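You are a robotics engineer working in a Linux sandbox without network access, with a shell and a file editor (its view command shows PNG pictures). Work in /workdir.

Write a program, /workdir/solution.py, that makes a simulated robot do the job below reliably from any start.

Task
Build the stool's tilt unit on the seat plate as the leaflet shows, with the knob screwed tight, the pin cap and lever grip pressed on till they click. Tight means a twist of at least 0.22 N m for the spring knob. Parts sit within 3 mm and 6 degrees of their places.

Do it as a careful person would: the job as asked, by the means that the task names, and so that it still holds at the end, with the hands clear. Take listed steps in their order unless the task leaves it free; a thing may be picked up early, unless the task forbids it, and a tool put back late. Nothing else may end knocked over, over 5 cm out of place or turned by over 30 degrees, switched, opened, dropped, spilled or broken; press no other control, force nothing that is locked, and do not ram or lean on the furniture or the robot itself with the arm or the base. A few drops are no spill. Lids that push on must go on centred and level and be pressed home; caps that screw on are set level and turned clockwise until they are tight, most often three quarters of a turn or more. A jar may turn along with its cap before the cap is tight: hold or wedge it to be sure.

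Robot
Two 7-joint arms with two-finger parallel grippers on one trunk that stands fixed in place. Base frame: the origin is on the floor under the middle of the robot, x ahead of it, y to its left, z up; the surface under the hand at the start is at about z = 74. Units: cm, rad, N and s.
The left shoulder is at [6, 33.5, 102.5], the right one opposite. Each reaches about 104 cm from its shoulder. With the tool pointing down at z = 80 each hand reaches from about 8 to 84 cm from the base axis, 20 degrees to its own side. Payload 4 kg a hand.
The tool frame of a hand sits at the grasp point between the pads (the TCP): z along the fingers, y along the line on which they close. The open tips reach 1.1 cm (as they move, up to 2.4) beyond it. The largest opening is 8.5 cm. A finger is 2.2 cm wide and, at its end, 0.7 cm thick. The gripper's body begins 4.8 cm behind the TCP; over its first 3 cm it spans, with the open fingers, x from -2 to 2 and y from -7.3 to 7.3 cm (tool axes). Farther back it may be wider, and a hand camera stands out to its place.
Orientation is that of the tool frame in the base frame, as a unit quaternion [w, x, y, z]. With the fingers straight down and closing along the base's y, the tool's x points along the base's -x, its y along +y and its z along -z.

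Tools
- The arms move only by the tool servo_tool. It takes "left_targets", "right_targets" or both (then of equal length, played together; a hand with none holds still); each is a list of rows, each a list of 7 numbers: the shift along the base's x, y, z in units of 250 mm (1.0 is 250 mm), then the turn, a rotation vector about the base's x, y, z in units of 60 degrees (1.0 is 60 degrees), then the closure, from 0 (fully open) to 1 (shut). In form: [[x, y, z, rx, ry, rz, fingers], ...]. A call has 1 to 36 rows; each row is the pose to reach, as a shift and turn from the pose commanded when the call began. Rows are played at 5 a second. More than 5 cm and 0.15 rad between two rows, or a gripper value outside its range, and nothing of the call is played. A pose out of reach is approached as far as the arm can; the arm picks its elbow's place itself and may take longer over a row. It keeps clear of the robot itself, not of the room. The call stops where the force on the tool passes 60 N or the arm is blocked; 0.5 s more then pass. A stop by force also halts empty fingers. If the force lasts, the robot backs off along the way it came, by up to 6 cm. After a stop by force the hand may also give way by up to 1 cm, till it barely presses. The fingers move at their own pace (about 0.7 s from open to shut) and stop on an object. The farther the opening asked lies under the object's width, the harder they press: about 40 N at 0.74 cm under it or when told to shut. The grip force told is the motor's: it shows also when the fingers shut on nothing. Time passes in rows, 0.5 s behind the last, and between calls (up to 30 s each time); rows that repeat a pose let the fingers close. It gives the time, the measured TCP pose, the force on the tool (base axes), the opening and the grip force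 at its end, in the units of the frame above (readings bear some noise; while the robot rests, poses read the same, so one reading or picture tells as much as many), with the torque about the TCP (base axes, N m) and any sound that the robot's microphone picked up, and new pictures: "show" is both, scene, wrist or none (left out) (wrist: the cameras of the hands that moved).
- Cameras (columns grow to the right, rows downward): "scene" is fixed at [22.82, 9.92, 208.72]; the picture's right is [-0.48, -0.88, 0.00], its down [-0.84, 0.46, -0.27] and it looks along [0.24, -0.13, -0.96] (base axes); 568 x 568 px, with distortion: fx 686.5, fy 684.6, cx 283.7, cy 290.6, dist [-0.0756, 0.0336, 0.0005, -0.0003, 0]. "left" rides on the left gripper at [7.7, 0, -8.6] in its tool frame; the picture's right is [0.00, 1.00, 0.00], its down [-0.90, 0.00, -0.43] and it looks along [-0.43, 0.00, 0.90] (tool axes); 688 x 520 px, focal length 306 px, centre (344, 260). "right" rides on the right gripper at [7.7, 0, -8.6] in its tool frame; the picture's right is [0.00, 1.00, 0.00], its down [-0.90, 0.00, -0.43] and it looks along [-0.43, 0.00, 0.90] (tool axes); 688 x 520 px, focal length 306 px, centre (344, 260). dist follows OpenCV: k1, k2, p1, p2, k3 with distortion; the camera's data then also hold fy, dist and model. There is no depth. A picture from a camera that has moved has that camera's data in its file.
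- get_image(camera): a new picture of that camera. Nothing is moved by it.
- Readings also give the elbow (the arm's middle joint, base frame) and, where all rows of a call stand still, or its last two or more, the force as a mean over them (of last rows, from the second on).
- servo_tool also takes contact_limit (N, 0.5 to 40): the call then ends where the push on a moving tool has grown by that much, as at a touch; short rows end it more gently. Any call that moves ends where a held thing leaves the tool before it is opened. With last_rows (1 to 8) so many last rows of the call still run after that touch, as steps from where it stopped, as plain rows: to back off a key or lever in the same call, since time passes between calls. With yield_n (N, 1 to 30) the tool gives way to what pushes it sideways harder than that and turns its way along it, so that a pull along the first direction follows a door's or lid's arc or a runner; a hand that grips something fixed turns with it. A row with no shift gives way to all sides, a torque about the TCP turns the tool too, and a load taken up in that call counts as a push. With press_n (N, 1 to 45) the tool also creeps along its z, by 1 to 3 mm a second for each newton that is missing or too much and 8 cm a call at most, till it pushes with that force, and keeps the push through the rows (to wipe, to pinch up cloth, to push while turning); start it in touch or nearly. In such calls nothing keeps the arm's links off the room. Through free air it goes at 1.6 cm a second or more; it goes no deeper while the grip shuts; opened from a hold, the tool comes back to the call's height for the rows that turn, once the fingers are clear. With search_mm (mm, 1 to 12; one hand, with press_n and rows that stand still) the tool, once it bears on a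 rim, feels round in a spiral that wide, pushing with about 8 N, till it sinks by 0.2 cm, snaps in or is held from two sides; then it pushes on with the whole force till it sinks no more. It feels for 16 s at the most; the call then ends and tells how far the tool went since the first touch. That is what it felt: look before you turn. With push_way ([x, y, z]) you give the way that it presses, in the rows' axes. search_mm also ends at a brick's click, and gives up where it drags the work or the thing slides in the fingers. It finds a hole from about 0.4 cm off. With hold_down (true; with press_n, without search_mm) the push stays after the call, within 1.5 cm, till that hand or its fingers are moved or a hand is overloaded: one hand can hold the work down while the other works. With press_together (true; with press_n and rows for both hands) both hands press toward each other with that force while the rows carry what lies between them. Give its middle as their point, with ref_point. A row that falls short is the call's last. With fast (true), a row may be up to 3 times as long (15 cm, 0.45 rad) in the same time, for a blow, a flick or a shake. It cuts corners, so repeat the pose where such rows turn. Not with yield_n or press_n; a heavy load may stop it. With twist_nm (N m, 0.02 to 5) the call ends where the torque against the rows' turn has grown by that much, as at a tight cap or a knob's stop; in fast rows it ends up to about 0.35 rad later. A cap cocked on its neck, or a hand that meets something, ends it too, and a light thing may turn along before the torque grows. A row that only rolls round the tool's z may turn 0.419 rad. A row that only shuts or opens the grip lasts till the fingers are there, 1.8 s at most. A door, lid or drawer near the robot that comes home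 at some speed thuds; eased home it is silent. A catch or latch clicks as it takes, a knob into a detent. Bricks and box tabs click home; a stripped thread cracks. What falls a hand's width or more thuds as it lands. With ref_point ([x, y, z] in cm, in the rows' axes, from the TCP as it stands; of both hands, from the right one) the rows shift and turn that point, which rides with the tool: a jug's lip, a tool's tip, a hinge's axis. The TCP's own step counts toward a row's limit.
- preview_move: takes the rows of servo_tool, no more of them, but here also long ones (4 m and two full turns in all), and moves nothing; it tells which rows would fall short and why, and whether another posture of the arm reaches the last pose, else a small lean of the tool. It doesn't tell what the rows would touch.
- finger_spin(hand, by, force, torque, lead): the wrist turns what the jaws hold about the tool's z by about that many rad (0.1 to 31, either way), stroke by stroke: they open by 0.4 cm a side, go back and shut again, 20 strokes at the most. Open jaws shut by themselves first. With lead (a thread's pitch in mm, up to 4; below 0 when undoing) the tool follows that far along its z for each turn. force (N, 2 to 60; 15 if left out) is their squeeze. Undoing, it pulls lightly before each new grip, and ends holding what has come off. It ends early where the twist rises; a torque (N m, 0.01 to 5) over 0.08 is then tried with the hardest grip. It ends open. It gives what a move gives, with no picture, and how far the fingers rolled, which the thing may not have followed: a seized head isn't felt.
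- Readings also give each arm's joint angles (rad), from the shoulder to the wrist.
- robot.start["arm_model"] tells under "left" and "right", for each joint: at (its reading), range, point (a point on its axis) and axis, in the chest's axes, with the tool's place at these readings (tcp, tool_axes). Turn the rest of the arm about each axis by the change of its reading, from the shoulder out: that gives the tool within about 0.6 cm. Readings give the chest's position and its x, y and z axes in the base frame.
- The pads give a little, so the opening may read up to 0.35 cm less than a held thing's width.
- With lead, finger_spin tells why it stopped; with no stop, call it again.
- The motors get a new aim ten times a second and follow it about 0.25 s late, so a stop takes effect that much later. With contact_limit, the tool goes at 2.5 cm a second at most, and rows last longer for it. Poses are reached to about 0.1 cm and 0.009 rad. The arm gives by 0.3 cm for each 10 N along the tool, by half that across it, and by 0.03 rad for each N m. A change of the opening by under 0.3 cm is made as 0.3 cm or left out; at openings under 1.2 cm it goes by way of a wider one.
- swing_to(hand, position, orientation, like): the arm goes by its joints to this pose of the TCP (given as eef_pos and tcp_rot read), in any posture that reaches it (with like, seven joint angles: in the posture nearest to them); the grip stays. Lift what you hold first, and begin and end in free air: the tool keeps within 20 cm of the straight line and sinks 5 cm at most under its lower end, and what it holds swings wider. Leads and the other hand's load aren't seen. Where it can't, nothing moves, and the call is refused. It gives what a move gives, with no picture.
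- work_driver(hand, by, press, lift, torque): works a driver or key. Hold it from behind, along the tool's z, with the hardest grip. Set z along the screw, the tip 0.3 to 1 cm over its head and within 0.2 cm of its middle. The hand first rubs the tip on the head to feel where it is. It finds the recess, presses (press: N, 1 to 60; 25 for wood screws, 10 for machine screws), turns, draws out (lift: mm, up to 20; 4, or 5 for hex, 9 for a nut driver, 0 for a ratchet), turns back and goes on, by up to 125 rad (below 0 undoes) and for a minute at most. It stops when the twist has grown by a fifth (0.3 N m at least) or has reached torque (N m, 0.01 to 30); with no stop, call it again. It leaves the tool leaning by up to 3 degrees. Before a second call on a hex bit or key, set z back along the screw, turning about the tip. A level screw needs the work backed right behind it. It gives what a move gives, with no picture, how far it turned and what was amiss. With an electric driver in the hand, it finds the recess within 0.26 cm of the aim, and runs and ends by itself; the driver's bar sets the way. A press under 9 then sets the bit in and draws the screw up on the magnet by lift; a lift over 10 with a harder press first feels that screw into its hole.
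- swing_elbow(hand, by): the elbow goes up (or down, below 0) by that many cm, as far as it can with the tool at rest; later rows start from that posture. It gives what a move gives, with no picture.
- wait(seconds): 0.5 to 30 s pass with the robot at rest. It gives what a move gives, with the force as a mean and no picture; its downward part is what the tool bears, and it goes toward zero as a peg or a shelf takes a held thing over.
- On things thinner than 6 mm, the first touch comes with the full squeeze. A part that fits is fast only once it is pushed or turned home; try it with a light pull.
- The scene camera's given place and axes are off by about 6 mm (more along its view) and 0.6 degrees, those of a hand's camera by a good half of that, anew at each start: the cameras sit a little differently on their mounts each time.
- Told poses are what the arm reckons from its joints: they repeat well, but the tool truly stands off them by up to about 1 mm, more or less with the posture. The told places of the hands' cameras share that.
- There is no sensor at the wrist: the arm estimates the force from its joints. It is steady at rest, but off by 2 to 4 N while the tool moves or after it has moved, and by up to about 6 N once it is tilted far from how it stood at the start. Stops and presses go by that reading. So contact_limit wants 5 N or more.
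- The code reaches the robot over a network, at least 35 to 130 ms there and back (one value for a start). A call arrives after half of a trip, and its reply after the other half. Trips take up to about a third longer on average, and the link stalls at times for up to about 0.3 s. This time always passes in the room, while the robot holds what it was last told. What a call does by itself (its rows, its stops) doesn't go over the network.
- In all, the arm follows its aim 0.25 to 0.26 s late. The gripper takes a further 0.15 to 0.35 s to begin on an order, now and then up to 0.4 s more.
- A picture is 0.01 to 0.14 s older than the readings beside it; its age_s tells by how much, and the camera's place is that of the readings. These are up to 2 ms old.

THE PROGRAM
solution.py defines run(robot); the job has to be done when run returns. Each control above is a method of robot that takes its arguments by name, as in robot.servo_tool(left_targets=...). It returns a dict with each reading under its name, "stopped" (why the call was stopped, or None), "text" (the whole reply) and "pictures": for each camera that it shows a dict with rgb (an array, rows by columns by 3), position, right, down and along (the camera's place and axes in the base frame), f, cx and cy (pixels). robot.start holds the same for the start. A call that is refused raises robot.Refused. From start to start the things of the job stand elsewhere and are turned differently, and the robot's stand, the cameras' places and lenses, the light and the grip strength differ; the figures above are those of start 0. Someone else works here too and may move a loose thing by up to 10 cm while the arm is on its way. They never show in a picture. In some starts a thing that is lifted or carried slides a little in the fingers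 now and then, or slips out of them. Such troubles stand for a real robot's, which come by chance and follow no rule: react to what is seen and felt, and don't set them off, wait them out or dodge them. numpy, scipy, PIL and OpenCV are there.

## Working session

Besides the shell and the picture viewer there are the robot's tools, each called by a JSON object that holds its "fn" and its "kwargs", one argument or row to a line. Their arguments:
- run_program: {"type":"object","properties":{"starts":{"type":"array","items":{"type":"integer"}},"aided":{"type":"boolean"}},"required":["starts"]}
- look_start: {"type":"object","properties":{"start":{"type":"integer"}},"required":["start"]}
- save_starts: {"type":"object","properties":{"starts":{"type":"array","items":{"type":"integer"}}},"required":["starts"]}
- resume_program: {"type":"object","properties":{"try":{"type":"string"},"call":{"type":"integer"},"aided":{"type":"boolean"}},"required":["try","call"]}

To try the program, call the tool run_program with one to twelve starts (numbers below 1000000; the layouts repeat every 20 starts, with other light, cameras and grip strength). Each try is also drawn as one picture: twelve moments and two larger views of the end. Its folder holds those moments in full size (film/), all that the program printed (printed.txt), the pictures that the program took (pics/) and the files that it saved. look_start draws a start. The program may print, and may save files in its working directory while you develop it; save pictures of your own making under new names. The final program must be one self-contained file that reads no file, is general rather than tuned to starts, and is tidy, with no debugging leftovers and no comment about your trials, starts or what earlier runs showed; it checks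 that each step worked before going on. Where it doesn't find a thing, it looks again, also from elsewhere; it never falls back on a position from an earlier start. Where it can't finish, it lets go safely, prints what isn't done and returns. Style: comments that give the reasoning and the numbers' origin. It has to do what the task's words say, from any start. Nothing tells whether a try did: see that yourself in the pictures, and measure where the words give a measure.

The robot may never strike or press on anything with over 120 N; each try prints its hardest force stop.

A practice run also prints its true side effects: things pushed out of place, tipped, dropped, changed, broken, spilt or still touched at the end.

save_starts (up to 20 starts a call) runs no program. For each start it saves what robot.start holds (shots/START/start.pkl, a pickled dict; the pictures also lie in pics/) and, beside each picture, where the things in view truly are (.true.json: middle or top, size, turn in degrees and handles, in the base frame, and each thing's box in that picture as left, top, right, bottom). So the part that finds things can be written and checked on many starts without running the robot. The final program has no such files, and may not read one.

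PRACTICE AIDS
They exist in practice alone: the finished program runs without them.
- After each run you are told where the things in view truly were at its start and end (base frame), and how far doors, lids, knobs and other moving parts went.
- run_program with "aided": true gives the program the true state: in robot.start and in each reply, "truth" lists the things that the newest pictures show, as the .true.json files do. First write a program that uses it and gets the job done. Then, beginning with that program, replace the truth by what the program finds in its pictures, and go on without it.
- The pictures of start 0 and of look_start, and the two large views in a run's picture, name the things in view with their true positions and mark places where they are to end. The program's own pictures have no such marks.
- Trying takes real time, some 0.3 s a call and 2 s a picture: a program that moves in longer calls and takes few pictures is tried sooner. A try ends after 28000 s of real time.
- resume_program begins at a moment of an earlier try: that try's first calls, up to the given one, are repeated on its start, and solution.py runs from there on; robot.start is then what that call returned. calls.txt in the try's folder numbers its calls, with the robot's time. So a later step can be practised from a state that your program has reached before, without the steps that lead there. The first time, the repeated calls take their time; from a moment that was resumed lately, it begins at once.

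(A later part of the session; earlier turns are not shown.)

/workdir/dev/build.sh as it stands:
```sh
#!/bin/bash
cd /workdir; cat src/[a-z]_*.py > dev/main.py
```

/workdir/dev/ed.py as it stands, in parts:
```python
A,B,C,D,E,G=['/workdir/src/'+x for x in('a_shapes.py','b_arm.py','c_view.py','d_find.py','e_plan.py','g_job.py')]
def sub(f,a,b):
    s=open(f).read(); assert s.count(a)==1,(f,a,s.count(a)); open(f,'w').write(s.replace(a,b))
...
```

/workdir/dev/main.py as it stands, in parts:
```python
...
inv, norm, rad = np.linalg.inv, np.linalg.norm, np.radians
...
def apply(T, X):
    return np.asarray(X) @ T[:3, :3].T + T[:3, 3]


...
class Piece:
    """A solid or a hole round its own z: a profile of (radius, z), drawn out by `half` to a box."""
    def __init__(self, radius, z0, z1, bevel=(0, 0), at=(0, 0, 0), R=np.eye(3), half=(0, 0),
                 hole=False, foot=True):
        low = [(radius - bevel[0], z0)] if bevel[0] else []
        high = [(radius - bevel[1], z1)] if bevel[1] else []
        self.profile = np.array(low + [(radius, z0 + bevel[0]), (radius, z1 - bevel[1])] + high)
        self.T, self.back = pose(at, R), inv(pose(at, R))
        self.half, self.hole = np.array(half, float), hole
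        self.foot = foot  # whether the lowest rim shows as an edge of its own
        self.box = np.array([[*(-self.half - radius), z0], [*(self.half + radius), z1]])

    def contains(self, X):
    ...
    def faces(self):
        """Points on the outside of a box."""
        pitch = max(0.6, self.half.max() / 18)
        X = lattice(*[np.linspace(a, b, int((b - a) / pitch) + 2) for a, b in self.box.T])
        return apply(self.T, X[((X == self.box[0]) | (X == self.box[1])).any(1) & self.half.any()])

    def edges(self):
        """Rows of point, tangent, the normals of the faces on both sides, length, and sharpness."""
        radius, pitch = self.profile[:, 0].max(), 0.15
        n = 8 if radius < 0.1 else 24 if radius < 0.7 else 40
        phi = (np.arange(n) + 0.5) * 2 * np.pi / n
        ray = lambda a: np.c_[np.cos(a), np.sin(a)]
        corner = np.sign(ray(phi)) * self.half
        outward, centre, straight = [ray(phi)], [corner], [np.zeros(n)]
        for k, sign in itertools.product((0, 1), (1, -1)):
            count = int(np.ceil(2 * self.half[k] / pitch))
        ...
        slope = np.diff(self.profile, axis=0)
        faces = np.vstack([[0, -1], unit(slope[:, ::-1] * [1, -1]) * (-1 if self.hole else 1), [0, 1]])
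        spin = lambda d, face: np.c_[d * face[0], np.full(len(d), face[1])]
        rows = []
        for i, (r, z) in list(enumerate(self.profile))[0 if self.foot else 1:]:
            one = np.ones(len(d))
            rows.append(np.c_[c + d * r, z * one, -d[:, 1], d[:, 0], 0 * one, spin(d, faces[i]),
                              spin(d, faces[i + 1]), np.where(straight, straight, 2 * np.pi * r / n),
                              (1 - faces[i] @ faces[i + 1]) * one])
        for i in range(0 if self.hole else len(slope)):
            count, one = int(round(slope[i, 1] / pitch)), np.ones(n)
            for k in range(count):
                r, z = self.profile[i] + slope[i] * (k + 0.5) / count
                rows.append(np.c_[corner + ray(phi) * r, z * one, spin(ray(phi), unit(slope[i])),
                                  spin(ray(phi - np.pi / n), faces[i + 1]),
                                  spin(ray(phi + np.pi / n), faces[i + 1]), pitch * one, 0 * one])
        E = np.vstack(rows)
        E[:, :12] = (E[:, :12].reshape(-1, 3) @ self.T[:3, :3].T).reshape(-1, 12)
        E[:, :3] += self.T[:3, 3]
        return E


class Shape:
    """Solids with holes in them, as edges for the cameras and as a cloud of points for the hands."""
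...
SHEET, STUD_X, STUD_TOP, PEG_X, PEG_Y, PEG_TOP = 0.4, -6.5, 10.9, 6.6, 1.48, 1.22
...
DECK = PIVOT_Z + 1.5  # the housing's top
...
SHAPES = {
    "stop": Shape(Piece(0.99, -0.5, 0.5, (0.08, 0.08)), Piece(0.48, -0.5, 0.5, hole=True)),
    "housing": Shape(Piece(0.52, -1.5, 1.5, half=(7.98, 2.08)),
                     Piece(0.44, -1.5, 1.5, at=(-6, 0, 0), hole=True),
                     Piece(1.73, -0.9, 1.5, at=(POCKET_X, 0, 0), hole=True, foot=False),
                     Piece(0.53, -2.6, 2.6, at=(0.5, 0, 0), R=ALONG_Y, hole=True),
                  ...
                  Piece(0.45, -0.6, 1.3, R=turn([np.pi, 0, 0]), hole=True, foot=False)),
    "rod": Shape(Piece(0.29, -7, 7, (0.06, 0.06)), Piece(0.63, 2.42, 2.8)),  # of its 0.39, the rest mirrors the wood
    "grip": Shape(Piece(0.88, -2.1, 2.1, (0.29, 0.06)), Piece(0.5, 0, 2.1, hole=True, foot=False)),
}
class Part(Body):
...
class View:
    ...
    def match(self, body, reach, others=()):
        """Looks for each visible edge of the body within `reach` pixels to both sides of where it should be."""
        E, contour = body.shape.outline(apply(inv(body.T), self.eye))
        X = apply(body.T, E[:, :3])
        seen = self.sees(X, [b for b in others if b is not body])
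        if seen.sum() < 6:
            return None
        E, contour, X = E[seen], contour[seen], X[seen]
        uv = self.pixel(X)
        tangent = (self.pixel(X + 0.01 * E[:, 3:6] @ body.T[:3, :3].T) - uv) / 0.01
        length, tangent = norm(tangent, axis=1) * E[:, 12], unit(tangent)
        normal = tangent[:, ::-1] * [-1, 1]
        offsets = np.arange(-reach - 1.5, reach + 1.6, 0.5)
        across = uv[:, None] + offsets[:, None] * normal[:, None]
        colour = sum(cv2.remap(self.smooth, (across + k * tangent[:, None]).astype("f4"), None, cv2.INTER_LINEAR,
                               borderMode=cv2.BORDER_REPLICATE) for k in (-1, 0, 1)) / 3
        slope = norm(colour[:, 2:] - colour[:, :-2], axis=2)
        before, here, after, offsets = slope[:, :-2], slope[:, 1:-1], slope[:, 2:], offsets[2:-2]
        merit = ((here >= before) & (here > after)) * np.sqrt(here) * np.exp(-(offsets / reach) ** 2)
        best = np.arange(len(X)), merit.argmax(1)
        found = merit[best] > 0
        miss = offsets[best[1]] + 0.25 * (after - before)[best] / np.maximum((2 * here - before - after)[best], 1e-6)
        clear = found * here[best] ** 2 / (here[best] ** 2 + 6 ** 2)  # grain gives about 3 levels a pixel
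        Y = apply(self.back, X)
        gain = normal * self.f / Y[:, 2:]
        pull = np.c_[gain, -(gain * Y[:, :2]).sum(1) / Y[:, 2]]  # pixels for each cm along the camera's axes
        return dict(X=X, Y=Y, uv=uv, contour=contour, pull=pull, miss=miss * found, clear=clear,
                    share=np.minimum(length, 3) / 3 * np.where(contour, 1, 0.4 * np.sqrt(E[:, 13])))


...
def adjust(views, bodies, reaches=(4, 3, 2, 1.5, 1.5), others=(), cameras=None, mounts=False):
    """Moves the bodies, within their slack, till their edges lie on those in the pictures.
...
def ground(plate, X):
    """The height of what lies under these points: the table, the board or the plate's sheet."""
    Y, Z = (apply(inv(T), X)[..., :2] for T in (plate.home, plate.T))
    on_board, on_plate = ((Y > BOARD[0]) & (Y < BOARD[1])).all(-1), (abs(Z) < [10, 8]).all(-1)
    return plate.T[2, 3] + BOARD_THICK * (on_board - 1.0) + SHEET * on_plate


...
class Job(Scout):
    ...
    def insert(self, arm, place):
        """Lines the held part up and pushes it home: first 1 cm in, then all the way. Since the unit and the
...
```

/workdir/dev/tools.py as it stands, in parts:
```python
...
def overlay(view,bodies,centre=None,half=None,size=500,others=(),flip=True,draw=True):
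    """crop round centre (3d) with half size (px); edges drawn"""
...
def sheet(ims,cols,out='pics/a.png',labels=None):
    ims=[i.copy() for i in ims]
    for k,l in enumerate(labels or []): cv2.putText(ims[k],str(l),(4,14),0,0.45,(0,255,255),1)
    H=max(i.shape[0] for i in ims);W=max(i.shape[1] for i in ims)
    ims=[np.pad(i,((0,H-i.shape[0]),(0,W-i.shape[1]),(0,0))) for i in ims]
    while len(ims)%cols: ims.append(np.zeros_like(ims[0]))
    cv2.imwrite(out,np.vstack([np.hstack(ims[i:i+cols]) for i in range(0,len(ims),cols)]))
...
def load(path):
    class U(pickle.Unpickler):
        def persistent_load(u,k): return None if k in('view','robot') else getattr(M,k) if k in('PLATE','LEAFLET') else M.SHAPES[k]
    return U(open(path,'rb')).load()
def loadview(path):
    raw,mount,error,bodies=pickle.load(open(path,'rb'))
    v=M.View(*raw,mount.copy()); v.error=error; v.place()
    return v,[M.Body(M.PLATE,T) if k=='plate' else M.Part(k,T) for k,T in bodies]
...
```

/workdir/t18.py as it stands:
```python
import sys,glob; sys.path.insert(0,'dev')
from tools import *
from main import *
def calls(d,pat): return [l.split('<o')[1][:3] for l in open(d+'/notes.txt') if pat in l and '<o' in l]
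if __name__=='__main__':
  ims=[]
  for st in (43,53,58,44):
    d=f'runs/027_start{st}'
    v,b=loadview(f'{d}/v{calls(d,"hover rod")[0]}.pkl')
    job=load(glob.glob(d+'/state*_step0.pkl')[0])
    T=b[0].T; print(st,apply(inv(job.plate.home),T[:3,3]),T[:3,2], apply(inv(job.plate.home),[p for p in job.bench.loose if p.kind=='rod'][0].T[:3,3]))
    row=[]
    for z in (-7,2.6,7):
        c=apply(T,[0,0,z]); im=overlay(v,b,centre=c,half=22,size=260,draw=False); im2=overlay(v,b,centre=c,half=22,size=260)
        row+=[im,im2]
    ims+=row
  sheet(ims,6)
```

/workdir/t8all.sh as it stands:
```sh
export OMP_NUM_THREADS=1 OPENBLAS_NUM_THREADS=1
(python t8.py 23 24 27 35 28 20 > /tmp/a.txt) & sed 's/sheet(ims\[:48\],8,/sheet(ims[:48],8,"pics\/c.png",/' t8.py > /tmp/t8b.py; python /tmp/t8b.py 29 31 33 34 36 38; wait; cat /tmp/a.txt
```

```bash
cd /workdir; sed -n 290,520p src/g_job.py; cat dev/full.py dev/tools.py dev/ed.py
```

```text
    def insert(self, arm, place):
        """Lines the held part up and pushes it home: first 1 cm in, then all the way. Since the unit and the
        part may both give way to a push, it is a picture that tells how far the part got."""
        kind, dodges, aside = arm.held.kind, iter(DODGES), np.zeros(3)
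        T, ray = self.sight(arm, place)
        start = lambda: correction(kind, T, shifted(place.T, aside - place.way * min(place.short(T), place.run))) @ arm.T
        if not place.entered(T):
            arm.line(start(), 0.7, rest=2, contact_limit=10)
            T, ray = self.sight(arm, place)
        first = unit(ray - place.way * (ray @ place.way))
        for _ in range(12):
            if place.entered(T) and place.short(T) < SEATED:
                return
            short = min(place.short(T), place.run)
            goal = max(place.run - GAP - 1, 0) if short > place.run - GAP - 0.4 and place.run > 3 else 0
            arm.line(start(), 0.5, rest=1)
            arm.line(shifted(arm.aim, place.way * (short - goal + 0.25)), 0.35, rest=2, contact_limit=8)
            note("in", goal, arm.force, arm.reply["stopped"], arm.width, sounds(arm.reply))
            T, _ = self.sight(arm, place, place.way)
            if place.short(T) > goal + SEATED or not place.entered(T):
                dodge = next(dodges, None)
                if dodge is None:
                    break
                aside = dodge[0] * first + dodge[1] * np.cross(place.way, first)
                arm.line(shifted(arm.T, -place.way * max(GAP, place.run - place.short(T) if goal else 0)), 0.35, rest=2)
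                T, _ = self.sight(arm, place)
        raise Trouble(f"the {kind} does not go in")

    def check(self, view, part, place):
        """Makes sure that the part sits in its place, if need be from other sides, and counts it to the unit."""
        others, views = self.bench.bodies(but=part), [view]
        for _ in range(2):
            part.T = place.T @ place.settle
            self.locate(views[-1])
            free = Part(part.kind, place.T @ place.settle, (0.15, 0.15, 0.15, 0.01, 0.01, 0.02))
            adjust(views, [free], (4, 3, 2, 1.5), others)
            score, off = quality(views, self.plate, free, others), free.T[:3, 3] - (place.T @ place.settle)[:3, 3]
            note("placed", part.kind, off, angle(free.T[:3, 2], place.T[:3, 2]), score, view=views[-1], bodies=[free, self.plate, *self.bench.built])
            if score > FOUND and norm(off) < 0.4:
                # It rests on the parts below, which give its height and its slope better than a picture does.
                part.T, part.slack = place.T @ place.settle, np.array([0.05, 0.05, 0.002, 0.0005, 0.0005, 0.01])
                adjust(views, [part], (4, 3, 2, 1.5), others)
                return
            views = self.close_ups(place.T[:3, 3], height=26) if len(views) == 1 else views
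        raise Trouble(f"the {part.kind} does not sit in its place")

    def steady(self, arm):
        """Presses the plate onto the board, so that it can't turn along with the knob."""
        T = plan_touch(self.bench, arm.hand, apply(self.plate.T, [5, 6 * SIDE[arm.hand], SHEET]), -UP, 40)
        self.go(arm, shifted(T, 1.0 * UP), 0)
        arm.steadying = -UP
        arm.nudge(-1.5 * UP, 0.2, contact_limit=6)
        arm.play([arm.aim] * 8, press_n=10, push_way=[0, 0, -1], hold_down=True)
        note("steady", arm.T[:3, 3] - T[:3, 3], arm.force)

    def back(self, arm, body, point):
        """Sets the shut fingertips against a point that faces this hand's side."""
        way = -self.plate.T[:3, 1] * SIDE[arm.hand]
        T = plan_touch(self.bench, arm.hand, apply(body.T, point), way, 30)
        self.go(arm, shifted(T, 3 * UP - way), 0)
        arm.steadying = way
        if arm.line(shifted(T, -way), 1, contact_limit=10):
            raise Trouble("the fingers met something beside the unit")
        arm.line(shifted(T, -0.05 * way), 0.3, rest=1, contact_limit=8)
        note("back", arm.T[:3, 3] - T[:3, 3], arm.force)

    def squeeze(self, force):
        left, right = self.arms.values()
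        before = left.T, right.T
        reply = self.robot.servo_tool(left_targets=left.rows([left.aim] * 10), right_targets=right.rows([right.aim] * 10),
                                      press_n=force, press_together=True, ref_point=((left.T - right.T)[:3, 3] / 2).tolist())
        for arm in left, right:
            arm.read(reply)
            arm.aim = arm.T
        note("squeeze", force, left.T[:3, 3] - before[0][:3, 3], right.T[:3, 3] - before[1][:3, 3], left.force, right.force, sounds(reply), reply["stopped"])
        return norm((left.T - right.T)[:3, 3])

    def click(self, part, place):
        """Presses a cap or grip home between the fingertips of both hands, harder and harder till it snaps.
        The pads alone would let it slide at 20 N, and the loose plate would at 8 N."""
        left, right = self.arms.values()
        if left.steadying is None:
            self.back(left, *place.backing)
        self.back(right, part, [0, 0, part.shape.cloud[:, 2].min()])
        span = norm((left.T - right.T)[:3, 3])
        for force in (10, 20, 25, 30, 35, 40, 45):
            if span - self.squeeze(force) > 1.2 or right.snapped or right.reply["stopped"]:
                break
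        self.squeeze(2)
        self.rise(right)
        self.rise(left)
        if not right.snapped:
            raise Trouble(f"the {part.kind} did not click")

    def screw(self, arm, place):
        """Turns the knob down its thread, of 1.25 mm pitch, to 0.4 N m: the 0.22 asked, with a margin for the
        wrist's estimate. The 0.7 cm of thread take about three calls."""
        knob, T = arm.held, arm.T @ arm.in_hand
        arm.held = None  # the fingers open between the strokes
        try:
            if norm(arm.in_hand[:2, 3]) > 0.15 or angle(arm.T[:3, 2], -UP) > 2:  # the wrist has to turn about the stud
                arm.grip(ZONES["knob"][2] + NARROW)
                arm.line(pose([*place.T[:2, 3], arm.T[2, 3]], swing(arm.T[:3, 2], -UP) @ arm.T[:3, :3]), 0.5, rest=1)
            for _ in range(6):
                stopped = arm.read(self.robot.finger_spin(hand=arm.hand, by=31, force=25, torque=0.4, lead=1.25))["stopped"]
                arm.aim = arm.T
                note("spin", (arm.T @ arm.in_hand)[2, 3] - (place.T @ place.settle)[2, 3], arm.force, arm.width, sounds(arm.reply))
                if stopped:
                    break
        finally:
            arm.held, arm.in_hand = knob, inv(arm.T) @ T
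            self.let_go(arm)
        if "twist" not in (stopped or ""):
            raise Trouble("the knob did not come tight")

    def bring(self, plan):
        """Takes the held part into its place, with the other hand's help where it is needed, and lets go."""
        arm, part, place = self.arms[plan.hand], plan.part, plan.place
        if not place.entered(part.T):
            self.carry(arm, shifted(plan.drop, -place.way * (place.run + 2) + (1 + place.way[2]) * UP))
        self.bench.tried.append(plan.drop)
        if place.backing:
            self.back(self.arms["left"], *place.backing)
        if part.kind == "knob":
            self.steady(self.arms[OTHER[arm.hand]])
        try:
            self.insert(arm, place)
        except Trouble:
            if arm.gripping:
                arm.nudge(-place.way * max(place.run + 1 - place.short(arm.T @ arm.in_hand), 0), 0.5, contact_limit=15)
            raise
        if part.kind == "knob":
            self.screw(arm, place)
        else:
            self.let_go(arm)

    def fit(self, kind, place):
        """One step of the leaflet, from fetching the part to the look at it in its place."""
        plan, part = self.take(kind, place)
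        if plan:
            self.bring(plan)
        self.check(self.picture(self.arms[plan.hand]) if plan else self.find_unit(), part, place)
        to_press = kind in ("cap", "grip") and not self.arms["right"].snapped
        if to_press:
            self.click(part, place)
        self.bench.loose.remove(part)
        self.bench.built.append(part)
        for arm in self.arms.values():
            if arm.steadying is not None:
                self.rise(arm)
        if to_press:
            self.find_unit()  # the squeeze shifts it

    def free_hands(self):
        """Takes the hands off the unit, and puts a part that is still held back where it came from."""
        for arm in self.arms.values():
            if arm.steadying is not None:
                self.park(arm)
        for arm in self.arms.values():
            if arm.held and arm.gripping:
                try:
                    self.put_down(arm, arm.taken_at)
                except Trouble:
                    pass  # it slipped out on the way, and will be looked for
            if arm.held:
                self.let_go(arm)

    def build(self, kind, place):
        """One step of the leaflet; after a trouble the hands are freed and it is tried anew."""
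        self.arms["right"].snapped, self.bench.tried = False, []
        for attempts_left in range(5, -1, -1):
            try:
                if attempts_left < 5:
                    self.free_hands()
                    self.find_unit()
                return self.fit(kind, place)
            except (Trouble, self.robot.Refused) as trouble:
                note("TROUBLE", trouble, [sounds(a.reply) for a in self.arms.values()])
                if not attempts_left:
                    raise

    def place(self, k):
        """The leaflet's steps. The heights follow from stacking the parts on the sheet; the depths
        reach from where a part first meets the stud, a peg or a hole to its place."""
        plate, built = self.plate, {part.kind: part for part in self.bench.built}
        pin, housing, rod = (built.get(kind) for kind in ("pin", "housing", "rod"))
        on_stud = lambda z, depth, tilt=20, **more: Place(plate, pose([STUD_X, 0, z]), depth, tilt=tilt, **more)
        on_peg = lambda y: Place(plate, pose([PEG_X, y, SHEET + 0.5]), tilt=20)
        behind_rod = housing, [LEVER_X, 2.6, 0]
        return [("stop", on_stud(SHEET + 0.5, 10.5, 35)), ("stop", on_peg(-PEG_Y)), ("stop", on_peg(PEG_Y)),
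                ("housing", Place(plate, pose([-0.5, 0, PIVOT_Z]), 9.5, tilt=10)),
                ("pin", Place(plate, pose([0, -0.06, PIVOT_Z], ALONG_Y), 7.4, -EY, 70, ["left"], aside=True)),
                ("cap", Place(pin, pose([0, 0, -3.9]), 1.2, UP, -110, ["right"], aside=True, backing=(pin, [0, 0, 4.3]))),
                ("sleeve", Place(housing, pose([POCKET_X, 0, 1.1]), 2.4, tilt=20)),
                ("seat", on_stud(DECK + 0.7, 6.5)), ("spring", on_stud(DECK + 2.8, 5.7)),
                ("disc", on_stud(DECK + 4.95, 1.7)),
                # The knob rests on the thread's start, 0.7 above the disc.
                ("knob", on_stud(DECK + 7.1, 0.7, 0, strict=True, settle=pose(-0.7 * UP))),
                # The rod droops by the play in its hole: one degree.
                ("rod", Place(housing, pose([LEVER_X, -5.4, 0], ALONG_Y), 4.2, EY, -100, ["right"], aside=True,
                              backing=behind_rod, settle=pose(0.09 * EY, turn(rad(1) * EX)))),
                ("grip", Place(rod, pose([0, 0, -7.1]), 2.1, UP, -100, ["right"], backing=behind_rod))][k]


STEPS = ("stop on the stud", "right stop", "left stop", "housing", "pivot pin", "pin cap", "lift sleeve", "spring seat",
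         "spring", "disc", "knob", "lever rod", "lever grip")


def run(robot):
    job, done = Job(robot), 0
    try:
        job.take_stock()
        for done in range(len(STEPS)):
            job.build(*job.place(done))
    except (Trouble, robot.Refused) as trouble:
        print(f"Stopped, because {trouble}. Not done: {', '.join(STEPS[done:])}.")
    try:
        job.free_hands()
        for arm in job.arms.values():
            job.park(arm)
    except (Trouble, robot.Refused) as trouble:
        print(f"The hands could not be parked, because {trouble}.")


def sounds(reply):
    return [line for line in reply["text"].splitlines() if not line.startswith(("left_", "right_", "chest", "t:", "stops so", "left joints", "right joints"))]


def note(*a, **k):
    pass
import sys,traceback; sys.path.insert(0,'/workdir/dev')
import main as M, rec
from main import *
def go(robot,n0=0,state=None,first=0,last=13):
    d=rec.Dev(M,robot,n0)
    try:
        job=d.load(state) if state else Job(d.rec)
        try:
            if not state: job.take_stock()
            for k in range(first,last):
                d.save(job,f'_step{k}'); d.note('== STEP',k,STEPS[k])
                job.build(*job.place(k))
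            d.note('ALL DONE')
        except (Trouble,robot.Refused) as t:
            d.note('GAVE UP',t); job.free_hands()
        for arm in job.arms.values(): job.park(arm)
    except Exception: d.note('CRASH',traceback.format_exc()[-900:])
import sys,pickle,cv2,numpy as np
sys.path.insert(0,'/workdir/dev')
import main as M
np.set_printoptions(suppress=True,linewidth=200,precision=3)
def overlay(view,bodies,centre=None,half=None,size=500,others=(),flip=True,draw=True):
    """crop round centre (3d) with half size (px); edges drawn"""
    if centre is None: centre=bodies[0].T[:3,3]
    c=view.pixel(np.array(centre,float))
    if half is None: half=1.25*bodies[0].shape.radius*view.f[0]/max(M.apply(view.back,centre)[2],3)
    s=size/(2*half)
    A=np.array([[s,0,size/2-s*c[0]],[0,s,size/2-s*c[1]]])
    im=cv2.warpAffine(view.rgb[...,::-1],A,(size,size),flags=cv2.INTER_CUBIC)
    for b in bodies if draw else ():
        m=view.match(b,2,[*bodies,*others])
        if m is None: continue
        for uv,cl,mi in zip(m['uv'],m['clear'],m['miss']):
            p=A@np.r_[uv,1]; good=cl*np.exp(-(mi/1.1)**2)
            cv2.circle(im,(int(p[0]*8),int(p[1]*8)),8,(0,255,0) if good>0.5 else (255,0,255),-1,cv2.LINE_AA,3)
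    return np.ascontiguousarray(im[::-1,::-1]) if flip else im
def sheet(ims,cols,out='pics/a.png',labels=None):
    ims=[i.copy() for i in ims]
    for k,l in enumerate(labels or []): cv2.putText(ims[k],str(l),(4,14),0,0.45,(0,255,255),1)
    H=max(i.shape[0] for i in ims);W=max(i.shape[1] for i in ims)
    ims=[np.pad(i,((0,H-i.shape[0]),(0,W-i.shape[1]),(0,0))) for i in ims]
    while len(ims)%cols: ims.append(np.zeros_like(ims[0]))
    cv2.imwrite(out,np.vstack([np.hstack(ims[i:i+cols]) for i in range(0,len(ims),cols)]))
import json,glob,os,re
NAMES={'rubber stop':'stop','rocker housing':'housing','pivot pin':'pin','lift sleeve':'sleeve','spring seat':'seat','coil spring':'spring','spring disc':'disc','lever rod':'rod','pin cap':'cap','spring knob':'knob','lever grip':'grip'}
def truth(start):
    out=[]
    for f in glob.glob(f'/workdir/shots/{start%20}/pics/*.true.json'):
        for t in json.load(open(f))['things']:
            if t['name'] in NAMES and not any(o['centre']==t['centre'] for o in out): out.append(dict(t,kind=NAMES[t['name']]))
    return out
def survey(d):
    raws,touch=pickle.load(open(d+'/survey.pkl','rb'))
    c=d+'/cal.pkl'
    if not os.path.exists(c):
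        mounts={h:np.zeros(6) for h in M.HANDS}
        views=[M.View(p,h,w,mounts[h]) for p,h,w in raws]
        plate=M.Body(M.Shape(M.PLATE.solids[0]), M.find_plate(views[:1], 75.2), (1, 1, 0.3, 1e-4, 1e-4, 0.05))
        M.adjust(views[:1], [plate], (12, 8, 6, 4, 3, 2), cameras=M.MOUNT_SLACK)
        plate.T[2, 3], plate.slack[2] = touch, 0.001
        M.adjust(views, [plate], (20, 16, 12, 8, 6, 4, 3), cameras=M.ARM_SLACK, mounts=True)
        plate.shape = M.PLATE
        M.adjust(views, [plate], (4, 3, 2, 2, 1.5, 1.5), cameras=M.ARM_SLACK, mounts=True)
        pickle.dump((mounts,[v.error for v in views],plate.T),open(c,'wb'))
    mounts,errors,T=pickle.load(open(c,'rb'))
    views=[M.View(p,h,w,mounts[h]) for p,h,w in raws]
    for v,e in zip(views,errors): v.error=e; v.place()
    pl=M.Body(M.PLATE,T); pl.home=T.copy()
    return views,pl,int(d.split('start')[-1])
SURVEYS=sorted(glob.glob('/workdir/runs/01[01]_start*'))
def load(path):
    class U(pickle.Unpickler):
        def persistent_load(u,k): return None if k in('view','robot') else getattr(M,k) if k in('PLATE','LEAFLET') else M.SHAPES[k]
    return U(open(path,'rb')).load()
def loadview(path):
    raw,mount,error,bodies=pickle.load(open(path,'rb'))
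    v=M.View(*raw,mount.copy()); v.error=error; v.place()
    return v,[M.Body(M.PLATE,T) if k=='plate' else M.Part(k,T) for k,T in bodies]
def loadviews(path):
    out=[]
    for raw,mount,error in pickle.load(open(path,'rb')):
        v=M.View(*raw,mount.copy()); v.error=error; v.place(); out.append(v)
    return out
A,B,C,D,E,G=['/workdir/src/'+x for x in('a_shapes.py','b_arm.py','c_view.py','d_find.py','e_plan.py','g_job.py')]
def sub(f,a,b):
    s=open(f).read(); assert s.count(a)==1,(f,a,s.count(a)); open(f,'w').write(s.replace(a,b))
def block(f,start,end,new):
    s=open(f).read(); assert s.count(start)==1,(start,s.count(start)); i=s.index(start); j=s.index(end,i+1) if end else len(s); open(f,'w').write(s[:i]+new+s[j:])
```

```bash
cd /workdir; cat dev/t19.py; cat dev/t18.py; cat dev/rec.py; cat dev/n.sh dev/sum.sh; cat dev/t8all.sh; ls runs | tail -30; cat solution.py
```

```text
"""recording wrapper for development"""
import pickle, numpy as np, time
np.set_printoptions(suppress=True,linewidth=200,precision=3)
class Rec:
    def __init__(s,robot,n0=0):
        s.r=robot; s.start=robot.start; s.Refused=robot.Refused; s.n=n0; s.truth=robot.start.get('truth'); s.log=open('log.txt','w')
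    def __getattr__(s,k):
        if k.startswith('__'): raise AttributeError(k)
        f=getattr(s.r,k)
        def g(**kw):
            try: r=f(**kw)
            except s.Refused as e: s.log.write(f'-- REFUSED {k} {e}\n'); raise
            s.n+=1
            if r.get('truth'): s.truth=r['truth']
            short={a:(f'{len(b)} rows to {np.round(np.array(b[-1])*[25,25,25,60,60,60,1],2).tolist()}' if 'targets' in a else b) for a,b in kw.items()}
            s.log.write(f"## {s.n} {k} {short} stopped={r.get('stopped')}\n{r['text']}\n"); s.log.flush()
            return r
        return g
def hook(M):
    init=M.View.__init__
    def new(s,picture,hand,width,mount):
        init(s,picture,hand,width,mount); s.raw=({k:v for k,v in picture.items()},hand,width)
    M.View.__init__=new

import os, json, cv2
class Dev:
    """notes with overlays, state dumps for resuming"""
    def __init__(s,M,robot,n0=0):
        s.M=M; s.rec=Rec(robot,n0); s.k=0; s.out=open('notes.txt','w'); hook(M); M.note=s.note; s.t0=time.time()
    def note(s,*a,view=None,bodies=None,views=None,**k):
        import tools
        if views is not None:
            pickle.dump([(v.raw,v.mount,v.error) for v in views],open(f'vs{s.rec.n:03d}.pkl','wb'))
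            if bodies: cv2.imwrite(f'o{s.rec.n:03d}_{a[0]}.jpg',np.hstack([tools.overlay(v,bodies,half=max(50,2*bodies[0].shape.radius*14),size=300) for v in views[:3]]))
        f=lambda x: round(float(x),2) if isinstance(x,(float,np.floating)) else tuple(f(y) for y in x) if isinstance(x,tuple) else x.round(2) if isinstance(x,np.ndarray) else x
        tag=''
        if view is not None:
            s.k+=1; tag=f'<o{s.rec.n:03d}>'
            cv2.imwrite(f'o{s.rec.n:03d}_{a[0]}.jpg',tools.overlay(view,bodies,half=max(60,min(250,1.7*bodies[0].shape.radius*view.f[0]/max(s.M.apply(view.back,bodies[0].T[:3,3])[2],3))),size=400))
            pickle.dump((view.raw,view.mount,view.error,[(getattr(b,'kind','plate'),b.T) for b in bodies]),open(f'v{s.rec.n:03d}.pkl','wb'))
        print(f'[{s.rec.n} {time.time()-s.t0:.0f}s]',*[f(x) for x in a],tag,flush=True,file=s.out)
    def save(s,job,name=''):
        M=s.M; names={id(v):k for k,v in M.SHAPES.items()}; names[id(M.PLATE)]='PLATE'; names[id(M.LEAFLET)]='LEAFLET'
        class P(pickle.Pickler):
            def persistent_id(p,o):
                if o is s.rec: return 'robot'
                if isinstance(o,M.Shape): return names[id(o)]
                if isinstance(o,M.View): return 'view'
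        for a in job.arms.values(): a.reply={k:v for k,v in a.reply.items() if k!='pictures'}
        P(open(f'state{s.rec.n:03d}{name}.pkl','wb')).dump(job)
    def load(s,path):
        M=s.M
        class U(pickle.Unpickler):
            def persistent_load(u,k): return s.rec if k=='robot' else None if k=='view' else getattr(M,k) if k in('PLATE','LEAFLET') else M.SHAPES[k]
        return U(open(path,'rb')).load()
#!/bin/bash
grep -vE "\] (${X:-held}) " $1/notes.txt | awk -F'[[ ]' -v a=$2 -v b=$3 '$2>=a && $2<=b' | sed -E 's/stopped in row ([0-9]+) \(.*/STOP\1/; s/ [0-9]+s\]/]/' | cut -c1-${W:-170}
#!/bin/bash
# short summary of runs
for d in "$@"; do echo "#### $d"; grep -E "TROUBLE|GAVE|CRASH|ALL DONE|search|snap|spin.*stopped|lost|Error" $d/notes.txt | sed -E "s/squeeze ([0-9]+) .*(heard: [a-z]+).*/squeeze \1 \2/; s/spin ([-0-9.]+) .*stopped: (.{20}).*/spin \1 \2/" | cut -c1-${W:-200}; done
012_start1
012_start2
013_start1
014_start1
015_start1
016_start1
017_start1
018_start1
019_start1
020_start1
021_start1
022_start1
023_start1
024_start1
025_start1
026_start40
026_start42
026_start45
027_start43
027_start44
027_start46
027_start47
027_start48
027_start49
027_start51
027_start53
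027_start54
027_start55
027_start56
027_start58
import sys; sys.path.insert(0,'/workdir/dev')
import full
def run(robot): full.go(robot)cat: dev/t19.py: No such file or directory
cat: dev/t18.py: No such file or directory
cat: dev/t8all.sh: No such file or directory
```

```bash
cd /workdir; ls . dev | head -80; cat t19.py; cat t18.py; cat t8all.sh; cat t8.py; cat t10.py
```

```text
.:
dev
pics
runs
shots
solution.py
src
start0
t1.py
t10.py
t11.py
t12.py
t13.py
t14.py
t15.py
t16.py
t17.py
t18.py
t19.py
t2.py
t3.py
t4.py
t5.py
t6.py
t7.py
t8.py
t8all.sh
t9.py
tab.py
tab2.py

dev:
__pycache__
base.py
build.sh
calls.py
ed.py
eng.py
fix0.pkl
fix6.pkl
full.py
geo.py
kin.py
main.py
mont.py
n.sh
rec.py
slides.py
sum.sh
tools.py
import sys,glob; sys.path.insert(0,'dev')
from tools import *
import main as M
from main import *
from t18 import calls
data=[]
for d in sorted(glob.glob('runs/027_start*')):
    v,b=loadview(f'{d}/v{calls(d,"hover rod")[0]}.pkl')
    job=load(glob.glob(d+'/state*_step0.pkl')[0])
    T=job.plate.home@pose([-14,-20,1.95],ALONG_Y)
    data.append((v,T))
def shape(p):
    r,c0,c1,z0,z1,R,bv,e0,e1=p
    return Shape(Piece(r,e0,z0,(c0,0)),Piece(R,z0,z1,(bv,bv)),Piece(r,z1,e1,(0,c1)))
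def ev(p,show=False):
    M.SHAPES['rod']=shape(p); tot=np.zeros(4); offs=[]
    for v,T in data:
        q=Part('rod',T,(0.3,0.3,0.001,0.001,0.001,0.02)); adjust([v],[q],(3,2,1.5))
        m=v.match(q,2); z=apply(inv(q.T),m['X'])[:,2]; g=m['clear']*np.exp(-(m['miss']/1.1)**2)
        for k,s in enumerate([z<p[7]+p[1]+0.02,(z>p[3]-0.02)&(z<p[4]+0.02),z>p[8]-p[2]-0.02]): tot[k]+=(g*m['share'])[s].sum()/m['share'][s].sum()
        tot[3]+=(g*m['share']).sum()/m['share'].sum(); offs.append(q.T[:3,3]-T[:3,3])
    tot/=len(data)
    if show: print(np.round(p,2),tot.round(2),np.mean(offs,0).round(2),np.std(offs,0).round(2))
    return tot.sum()-3*abs(np.mean(offs,0)[1])
p=np.array([0.37,0.2,0.1,2.42,2.8,0.6,0.08,-7,7]); best=ev(p,True)
for st in (0.06,0.03,0.03):
    for k in range(len(p)):
        for s in (1,-1):
            while True:
                q=p.copy(); q[k]+=s*st*(0.5 if k in(0,5) else 1)
                if q[6]<0.01 or q[1]<0.01 or q[2]<0.01 or 2*q[6]>q[4]-q[3]-0.01: break
                e=ev(q)
                if e>best: best,p=e,q
                else: break
    ev(p,True)
ims=[]
for v,T in data[:4]:
    q=Part('rod',T,(0.3,0.3,0.001,0.001,0.001,0.02)); adjust([v],[q],(3,2,1.5))
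    ims+=[overlay(v,[q],centre=apply(q.T,[0,0,z]),half=18,size=230) for z in(-7,2.6,7)]
sheet(ims,6)
import sys,glob; sys.path.insert(0,'dev')
from tools import *
from main import *
def calls(d,pat): return [l.split('<o')[1][:3] for l in open(d+'/notes.txt') if pat in l and '<o' in l]
if __name__=='__main__':
  ims=[]
  for st in (43,53,58,44):
    d=f'runs/027_start{st}'
    v,b=loadview(f'{d}/v{calls(d,"hover rod")[0]}.pkl')
    job=load(glob.glob(d+'/state*_step0.pkl')[0])
    T=b[0].T; print(st,apply(inv(job.plate.home),T[:3,3]),T[:3,2], apply(inv(job.plate.home),[p for p in job.bench.loose if p.kind=='rod'][0].T[:3,3]))
    row=[]
    for z in (-7,2.6,7):
        c=apply(T,[0,0,z]); im=overlay(v,b,centre=c,half=22,size=260,draw=False); im2=overlay(v,b,centre=c,half=22,size=260)
        row+=[im,im2]
    ims+=row
  sheet(ims,6)
export OMP_NUM_THREADS=1 OPENBLAS_NUM_THREADS=1
(python t8.py 23 24 27 35 28 20 > /tmp/a.txt) & sed 's/sheet(ims\[:48\],8,/sheet(ims[:48],8,"pics\/c.png",/' t8.py > /tmp/t8b.py; python /tmp/t8b.py 29 31 33 34 36 38; wait; cat /tmp/a.txt
import sys; sys.path.insert(0,'dev')
from tools import *
from main import *
import time
ims=[];lab=[]
for d in SURVEYS:
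    if len(sys.argv)>1 and d.split('start')[-1] not in sys.argv[1:]: continue
    views,plate,st=survey(d)
    tr=truth(st); others=[plate,Body(LEAFLET,plate.T)]; line=''; t0=time.time()
    for kind in ['housing','stop','stop','stop','cap','spring','pin','knob','grip','disc','seat','rod','sleeve']:
        p,q=find(views,plate,kind,others)
        if p is None: line+=f' {kind}:NONE'; continue
        others.append(p)
        t=min((t for t in tr if t['kind']==kind),key=lambda t:norm(p.T[:3,3]-t['centre']))
        e=norm(p.T[:3,3]-t['centre']-[0,0,.08]); tilt=angle(p.T[:3,2],UP); tt=t['tilt']
        if kind in EITHER_WAY_UP: tilt=min(tilt,180-tilt); tt=min(tt,180-tt)
        bad=e>0.25 or abs(tilt-tt)>6 or (kind in('pin','rod','cap','grip') and p.T[1,2]<0.99)
        line+=f" {kind}:{q:.2f}"+(f"[e{e:.2f} t{tilt:.0f}/{tt} y{p.T[1,2]:.1f}]" if bad else '')
        if bad:
            for v in best_views(views,p.cloud()[::9],2): ims.append(overlay(v,[p],size=220,half=1.6*p.shape.radius*306/28)); lab.append(f'{st} {kind} {q:.2f}')
    print(st,f'{time.time()-t0:.0f}s',line,flush=True)
if ims: sheet(ims[:48],8,labels=lab[:48])
import sys; sys.path.insert(0,'dev')
from tools import *
from main import *
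import time
def job_of(d):
    views,plate,st=survey(d)
    c=d+'/parts.pkl'
    if not os.path.exists(c):
        others=[plate,Body(LEAFLET,plate.T)]
        for kind in KIT:
            others.append(find(views,plate,kind,others)[0])
        pickle.dump([(p.kind,p.T) for p in others[2:]],open(c,'wb'))
    b=Bench(plate); b.loose=[Part(k,T) for k,T in pickle.load(open(c,'rb'))]
    for p in b.loose: b.add_rest(p)
    j=Job.__new__(Job); j.plate=plate; j.bench=b
    return j,st
def show(pl):
    kind=pl.part.kind; G=pl.in_hand; w=ZONES[kind][2]; zm=np.mean(ZONES[kind][:2]); m=apply(G,[0,0,zm])
    return f"cost {pl.cost:.1f} {pl.hand:5} tilt {np.degrees(np.arctan2(G[0,2],-G[2,2])):.0f} x {m[0]:.2f} depth {fingertip(w)-m[2]:.2f} +{pl.opening-w:.1f} lean {angle(pl.pick[:3,2],-UP):.0f}/{angle(pl.drop[:3,2],-UP):.0f} strain {posture(pl.hand,pl.pick)[1]:.1f}/{posture(pl.hand,pl.drop)[1]:.1f}"
if __name__=='__main__':
  for d in SURVEYS:
    if d.split('start')[-1] not in sys.argv[2:]: continue
    j,st=job_of(d); b=j.bench; print('start',st,b.plate.T[:2,3])
    for k in range(13):
        kind,place=j.place(k)
        for _ in range(3):
            t0=time.time(); pl=plan_fetch(b,kind,place); dt=time.time()-t0
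            if pl is None: p=[p for p in b.loose if p.kind==kind][0]; print(f"  {kind:8}{dt:4.1f}s NONE at",apply(inv(b.plate.T),p.T[:3,3])); break
            p=pl.part
            if pl.place is not place or pl.cost>float(sys.argv[1]) or _: print(f"  {kind:8}{dt:4.1f}s",show(pl),'' if pl.place is place else f'via {pl.place.local[:3,3].round(1)} {pl.place.local[:3,2].round(1)}')
            if pl.place is place: break
            p.T=pl.place.T
        b.loose.remove(p); b.built.append(Part(kind,place.T))
```

```bash
cd /workdir; cat > /tmp/e.py <<'EOF'
import sys; sys.path.insert(0,'dev')
from ed import *
sub(A,'''                 hole=False, foot=True):''','''                 hole=False, foot=True, trust=(1, 1)):''')
sub(A,'''        self.foot = foot  # whether the lowest rim shows as an edge of its own
''','''        self.foot = foot  # whether the lowest rim shows as an edge of its own
        self.trust = trust  # how much its rims and its sides count in a fit
''')
sub(A,'''the normals of the faces on both sides, length, and sharpness."""''','''the normals of the faces on both sides, length, sharpness and trust."""''')
sub(A,'''(1 - faces[i] @ faces[i + 1]) * one])''','''(1 - faces[i] @ faces[i + 1]) * one, self.trust[0] * one])''')
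sub(A,'''pitch * one, 0 * one])''','''pitch * one, 0 * one,
                                  self.trust[1] * one])''')
sub(C,'''np.where(contour, 1, 0.4 * np.sqrt(E[:, 13])))''','''np.where(contour, 1, 0.4 * np.sqrt(E[:, 13])) * E[:, 14])''')
sub(A,'''    "rod": Shape(Piece(0.29, -7, 7, (0.06, 0.06)), Piece(0.63, 2.42, 2.8)),  # of its 0.39, the rest mirrors the wood
''','''    # The rod's sides mirror the wood, so that less than its radius of 0.39 shows.
    "rod": Shape(Piece(0.34, -7, 2.44, (0.17, 0), trust=(1, 0.3)), Piece(0.6, 2.44, 2.8, (0.08, 0.08)),
                 Piece(0.34, 2.8, 7, (0, 0.08), trust=(1, 0.3))),
''')
EOF
python /tmp/e.py; dev/build.sh
cat > t20.py <<'EOF'
import sys,glob; sys.path.insert(0,'dev')
from tools import *
from main import *
from t18 import calls
ims=[]
for st in (44,47,49,55):
    d=f'runs/027_start{st}'
    for pat,i in (("hover knob",0),("sight knob",0),("placed knob",0)):
        v,b=loadview(f'{d}/v{calls(d,pat)[i]}.pkl')
        ims+=[overlay(v,b,size=260,draw=False),overlay(v,b,size=260)]
sheet(ims,6)
EOF
python t20.py
```

```text
(no output)
```

View /workdir/pics/a.png

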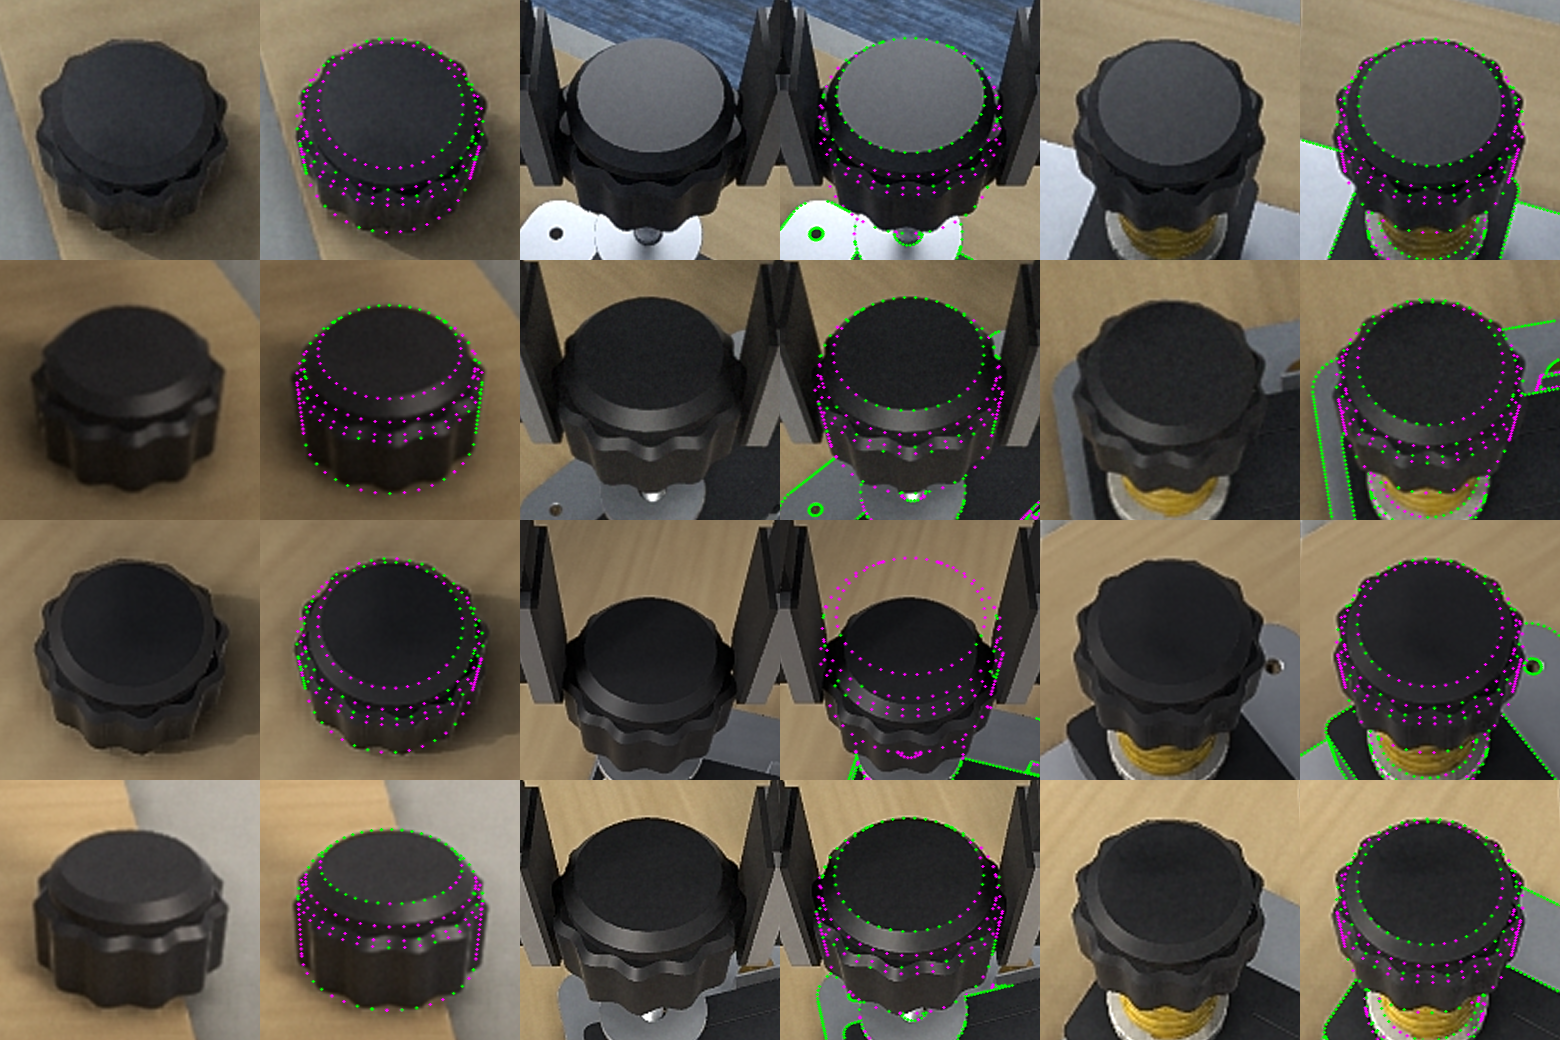

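```bash
cd /workdir; cat > t21.py <<'EOF'
import sys,glob; sys.path.insert(0,'dev')
from tools import *
import main as M
from main import *
from t18 import calls
data=[]
for d in sorted(glob.glob('runs/02[67]_start*')):
    job=load(glob.glob(d+'/state*_step0.pkl')[0])
    for pat in ("hover knob","placed knob"):
        c=calls(d,pat)
        if not c: continue
        v,b=loadview(f'{d}/v{c[0]}.pkl')
        if b[0].T[2,2]<0.999: continue
        T=b[0].T.copy(); T[:3,:3]=np.eye(3)
        if pat[0]=='h': T[2,3]=ground(job.plate,T[:3,3])+1.3; data.append((v,T,0.3,[]))
        else: T[:3,3]=apply(b[1].T,[STUD_X,0,DECK+6.4]); data.append((v,T,0.02,[]))
print(len(data))
def shape(p):
    r0,z0,r1,z1,z2,R,za,zb=p
    return Shape(Piece(r1,z2,z0,(0,r1-r0),foot=False),Piece(R,zb,za,trust=(0.3,0.3)))
def ev(p,show=False):
    r0,z0,r1,z1,z2,R,za,zb=p
    s=Shape(Piece(r1,z2,z0,(0,r1-r0),foot=False),Piece(R,zb,za,trust=(0.3,0.3)))
    pc=s.solids[0]; pc.profile[-2,1]=z1; s=Shape(*s.solids)
    M.SHAPES['knob']=s; tot=np.zeros(4); offs=[]
    for v,T,sl,o in data:
        q=Part('knob',T,(sl,sl,0.001,0.001,0.001,0.001)); adjust([v],[q],(3,2,1.5))
        m=v.match(q,2); z=apply(inv(q.T),m['X'])[:,2]; g=m['clear']*np.exp(-(m['miss']/1.1)**2)
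        for k,s in enumerate([abs(z-z0)<0.005,abs(z-z1)<0.005,abs(z-za)<0.005,z<za-0.01]): tot[k]+=(g*m['share'])[s].sum()/(m['share'][s].sum()+1e-6)
    tot/=len(data)
    if show: print(np.round(p,2),tot.round(2),flush=True)
    return tot.sum()
p=np.array([1.65,1.3,1.98,0.97,0.6,2.18,0.55,-1.3]); best=ev(p,True)
for st in (0.06,0.03):
    for k in (0,1,2,3,5,6,7):
        for s in (1,-1):
            while True:
                q=p.copy(); q[k]+=s*st*(0.5 if k in(0,2,5) else 1); q[4]=q[6]+0.02
                e=ev(q)
                if e>best: best,p=e,q
                else: break
    ev(p,True)
ims=[]
for v,T,sl,o in data[:12]:
    q=Part('knob',T,(sl,sl,0.001,0.001,0.001,0.001)); adjust([v],[q],(3,2,1.5))
    ims+=[overlay(v,[q],size=260)]
sheet(ims,6)
EOF
time python t21.py
```

```text
28
[ 1.65  1.3   1.98  0.97  0.6   2.18  0.55 -1.3 ] [0.34 0.47 0.38 0.36]
[ 1.62  1.42  1.92  0.97  0.57  2.24  0.55 -0.88] [0.53 0.5  0.47 0.49]
[ 1.6   1.36  1.92  1.    0.54  2.26  0.52 -0.97] [0.52 0.59 0.48 0.53]
real	0m8.786s
user	0m8.816s
sys	0m0.136s
```

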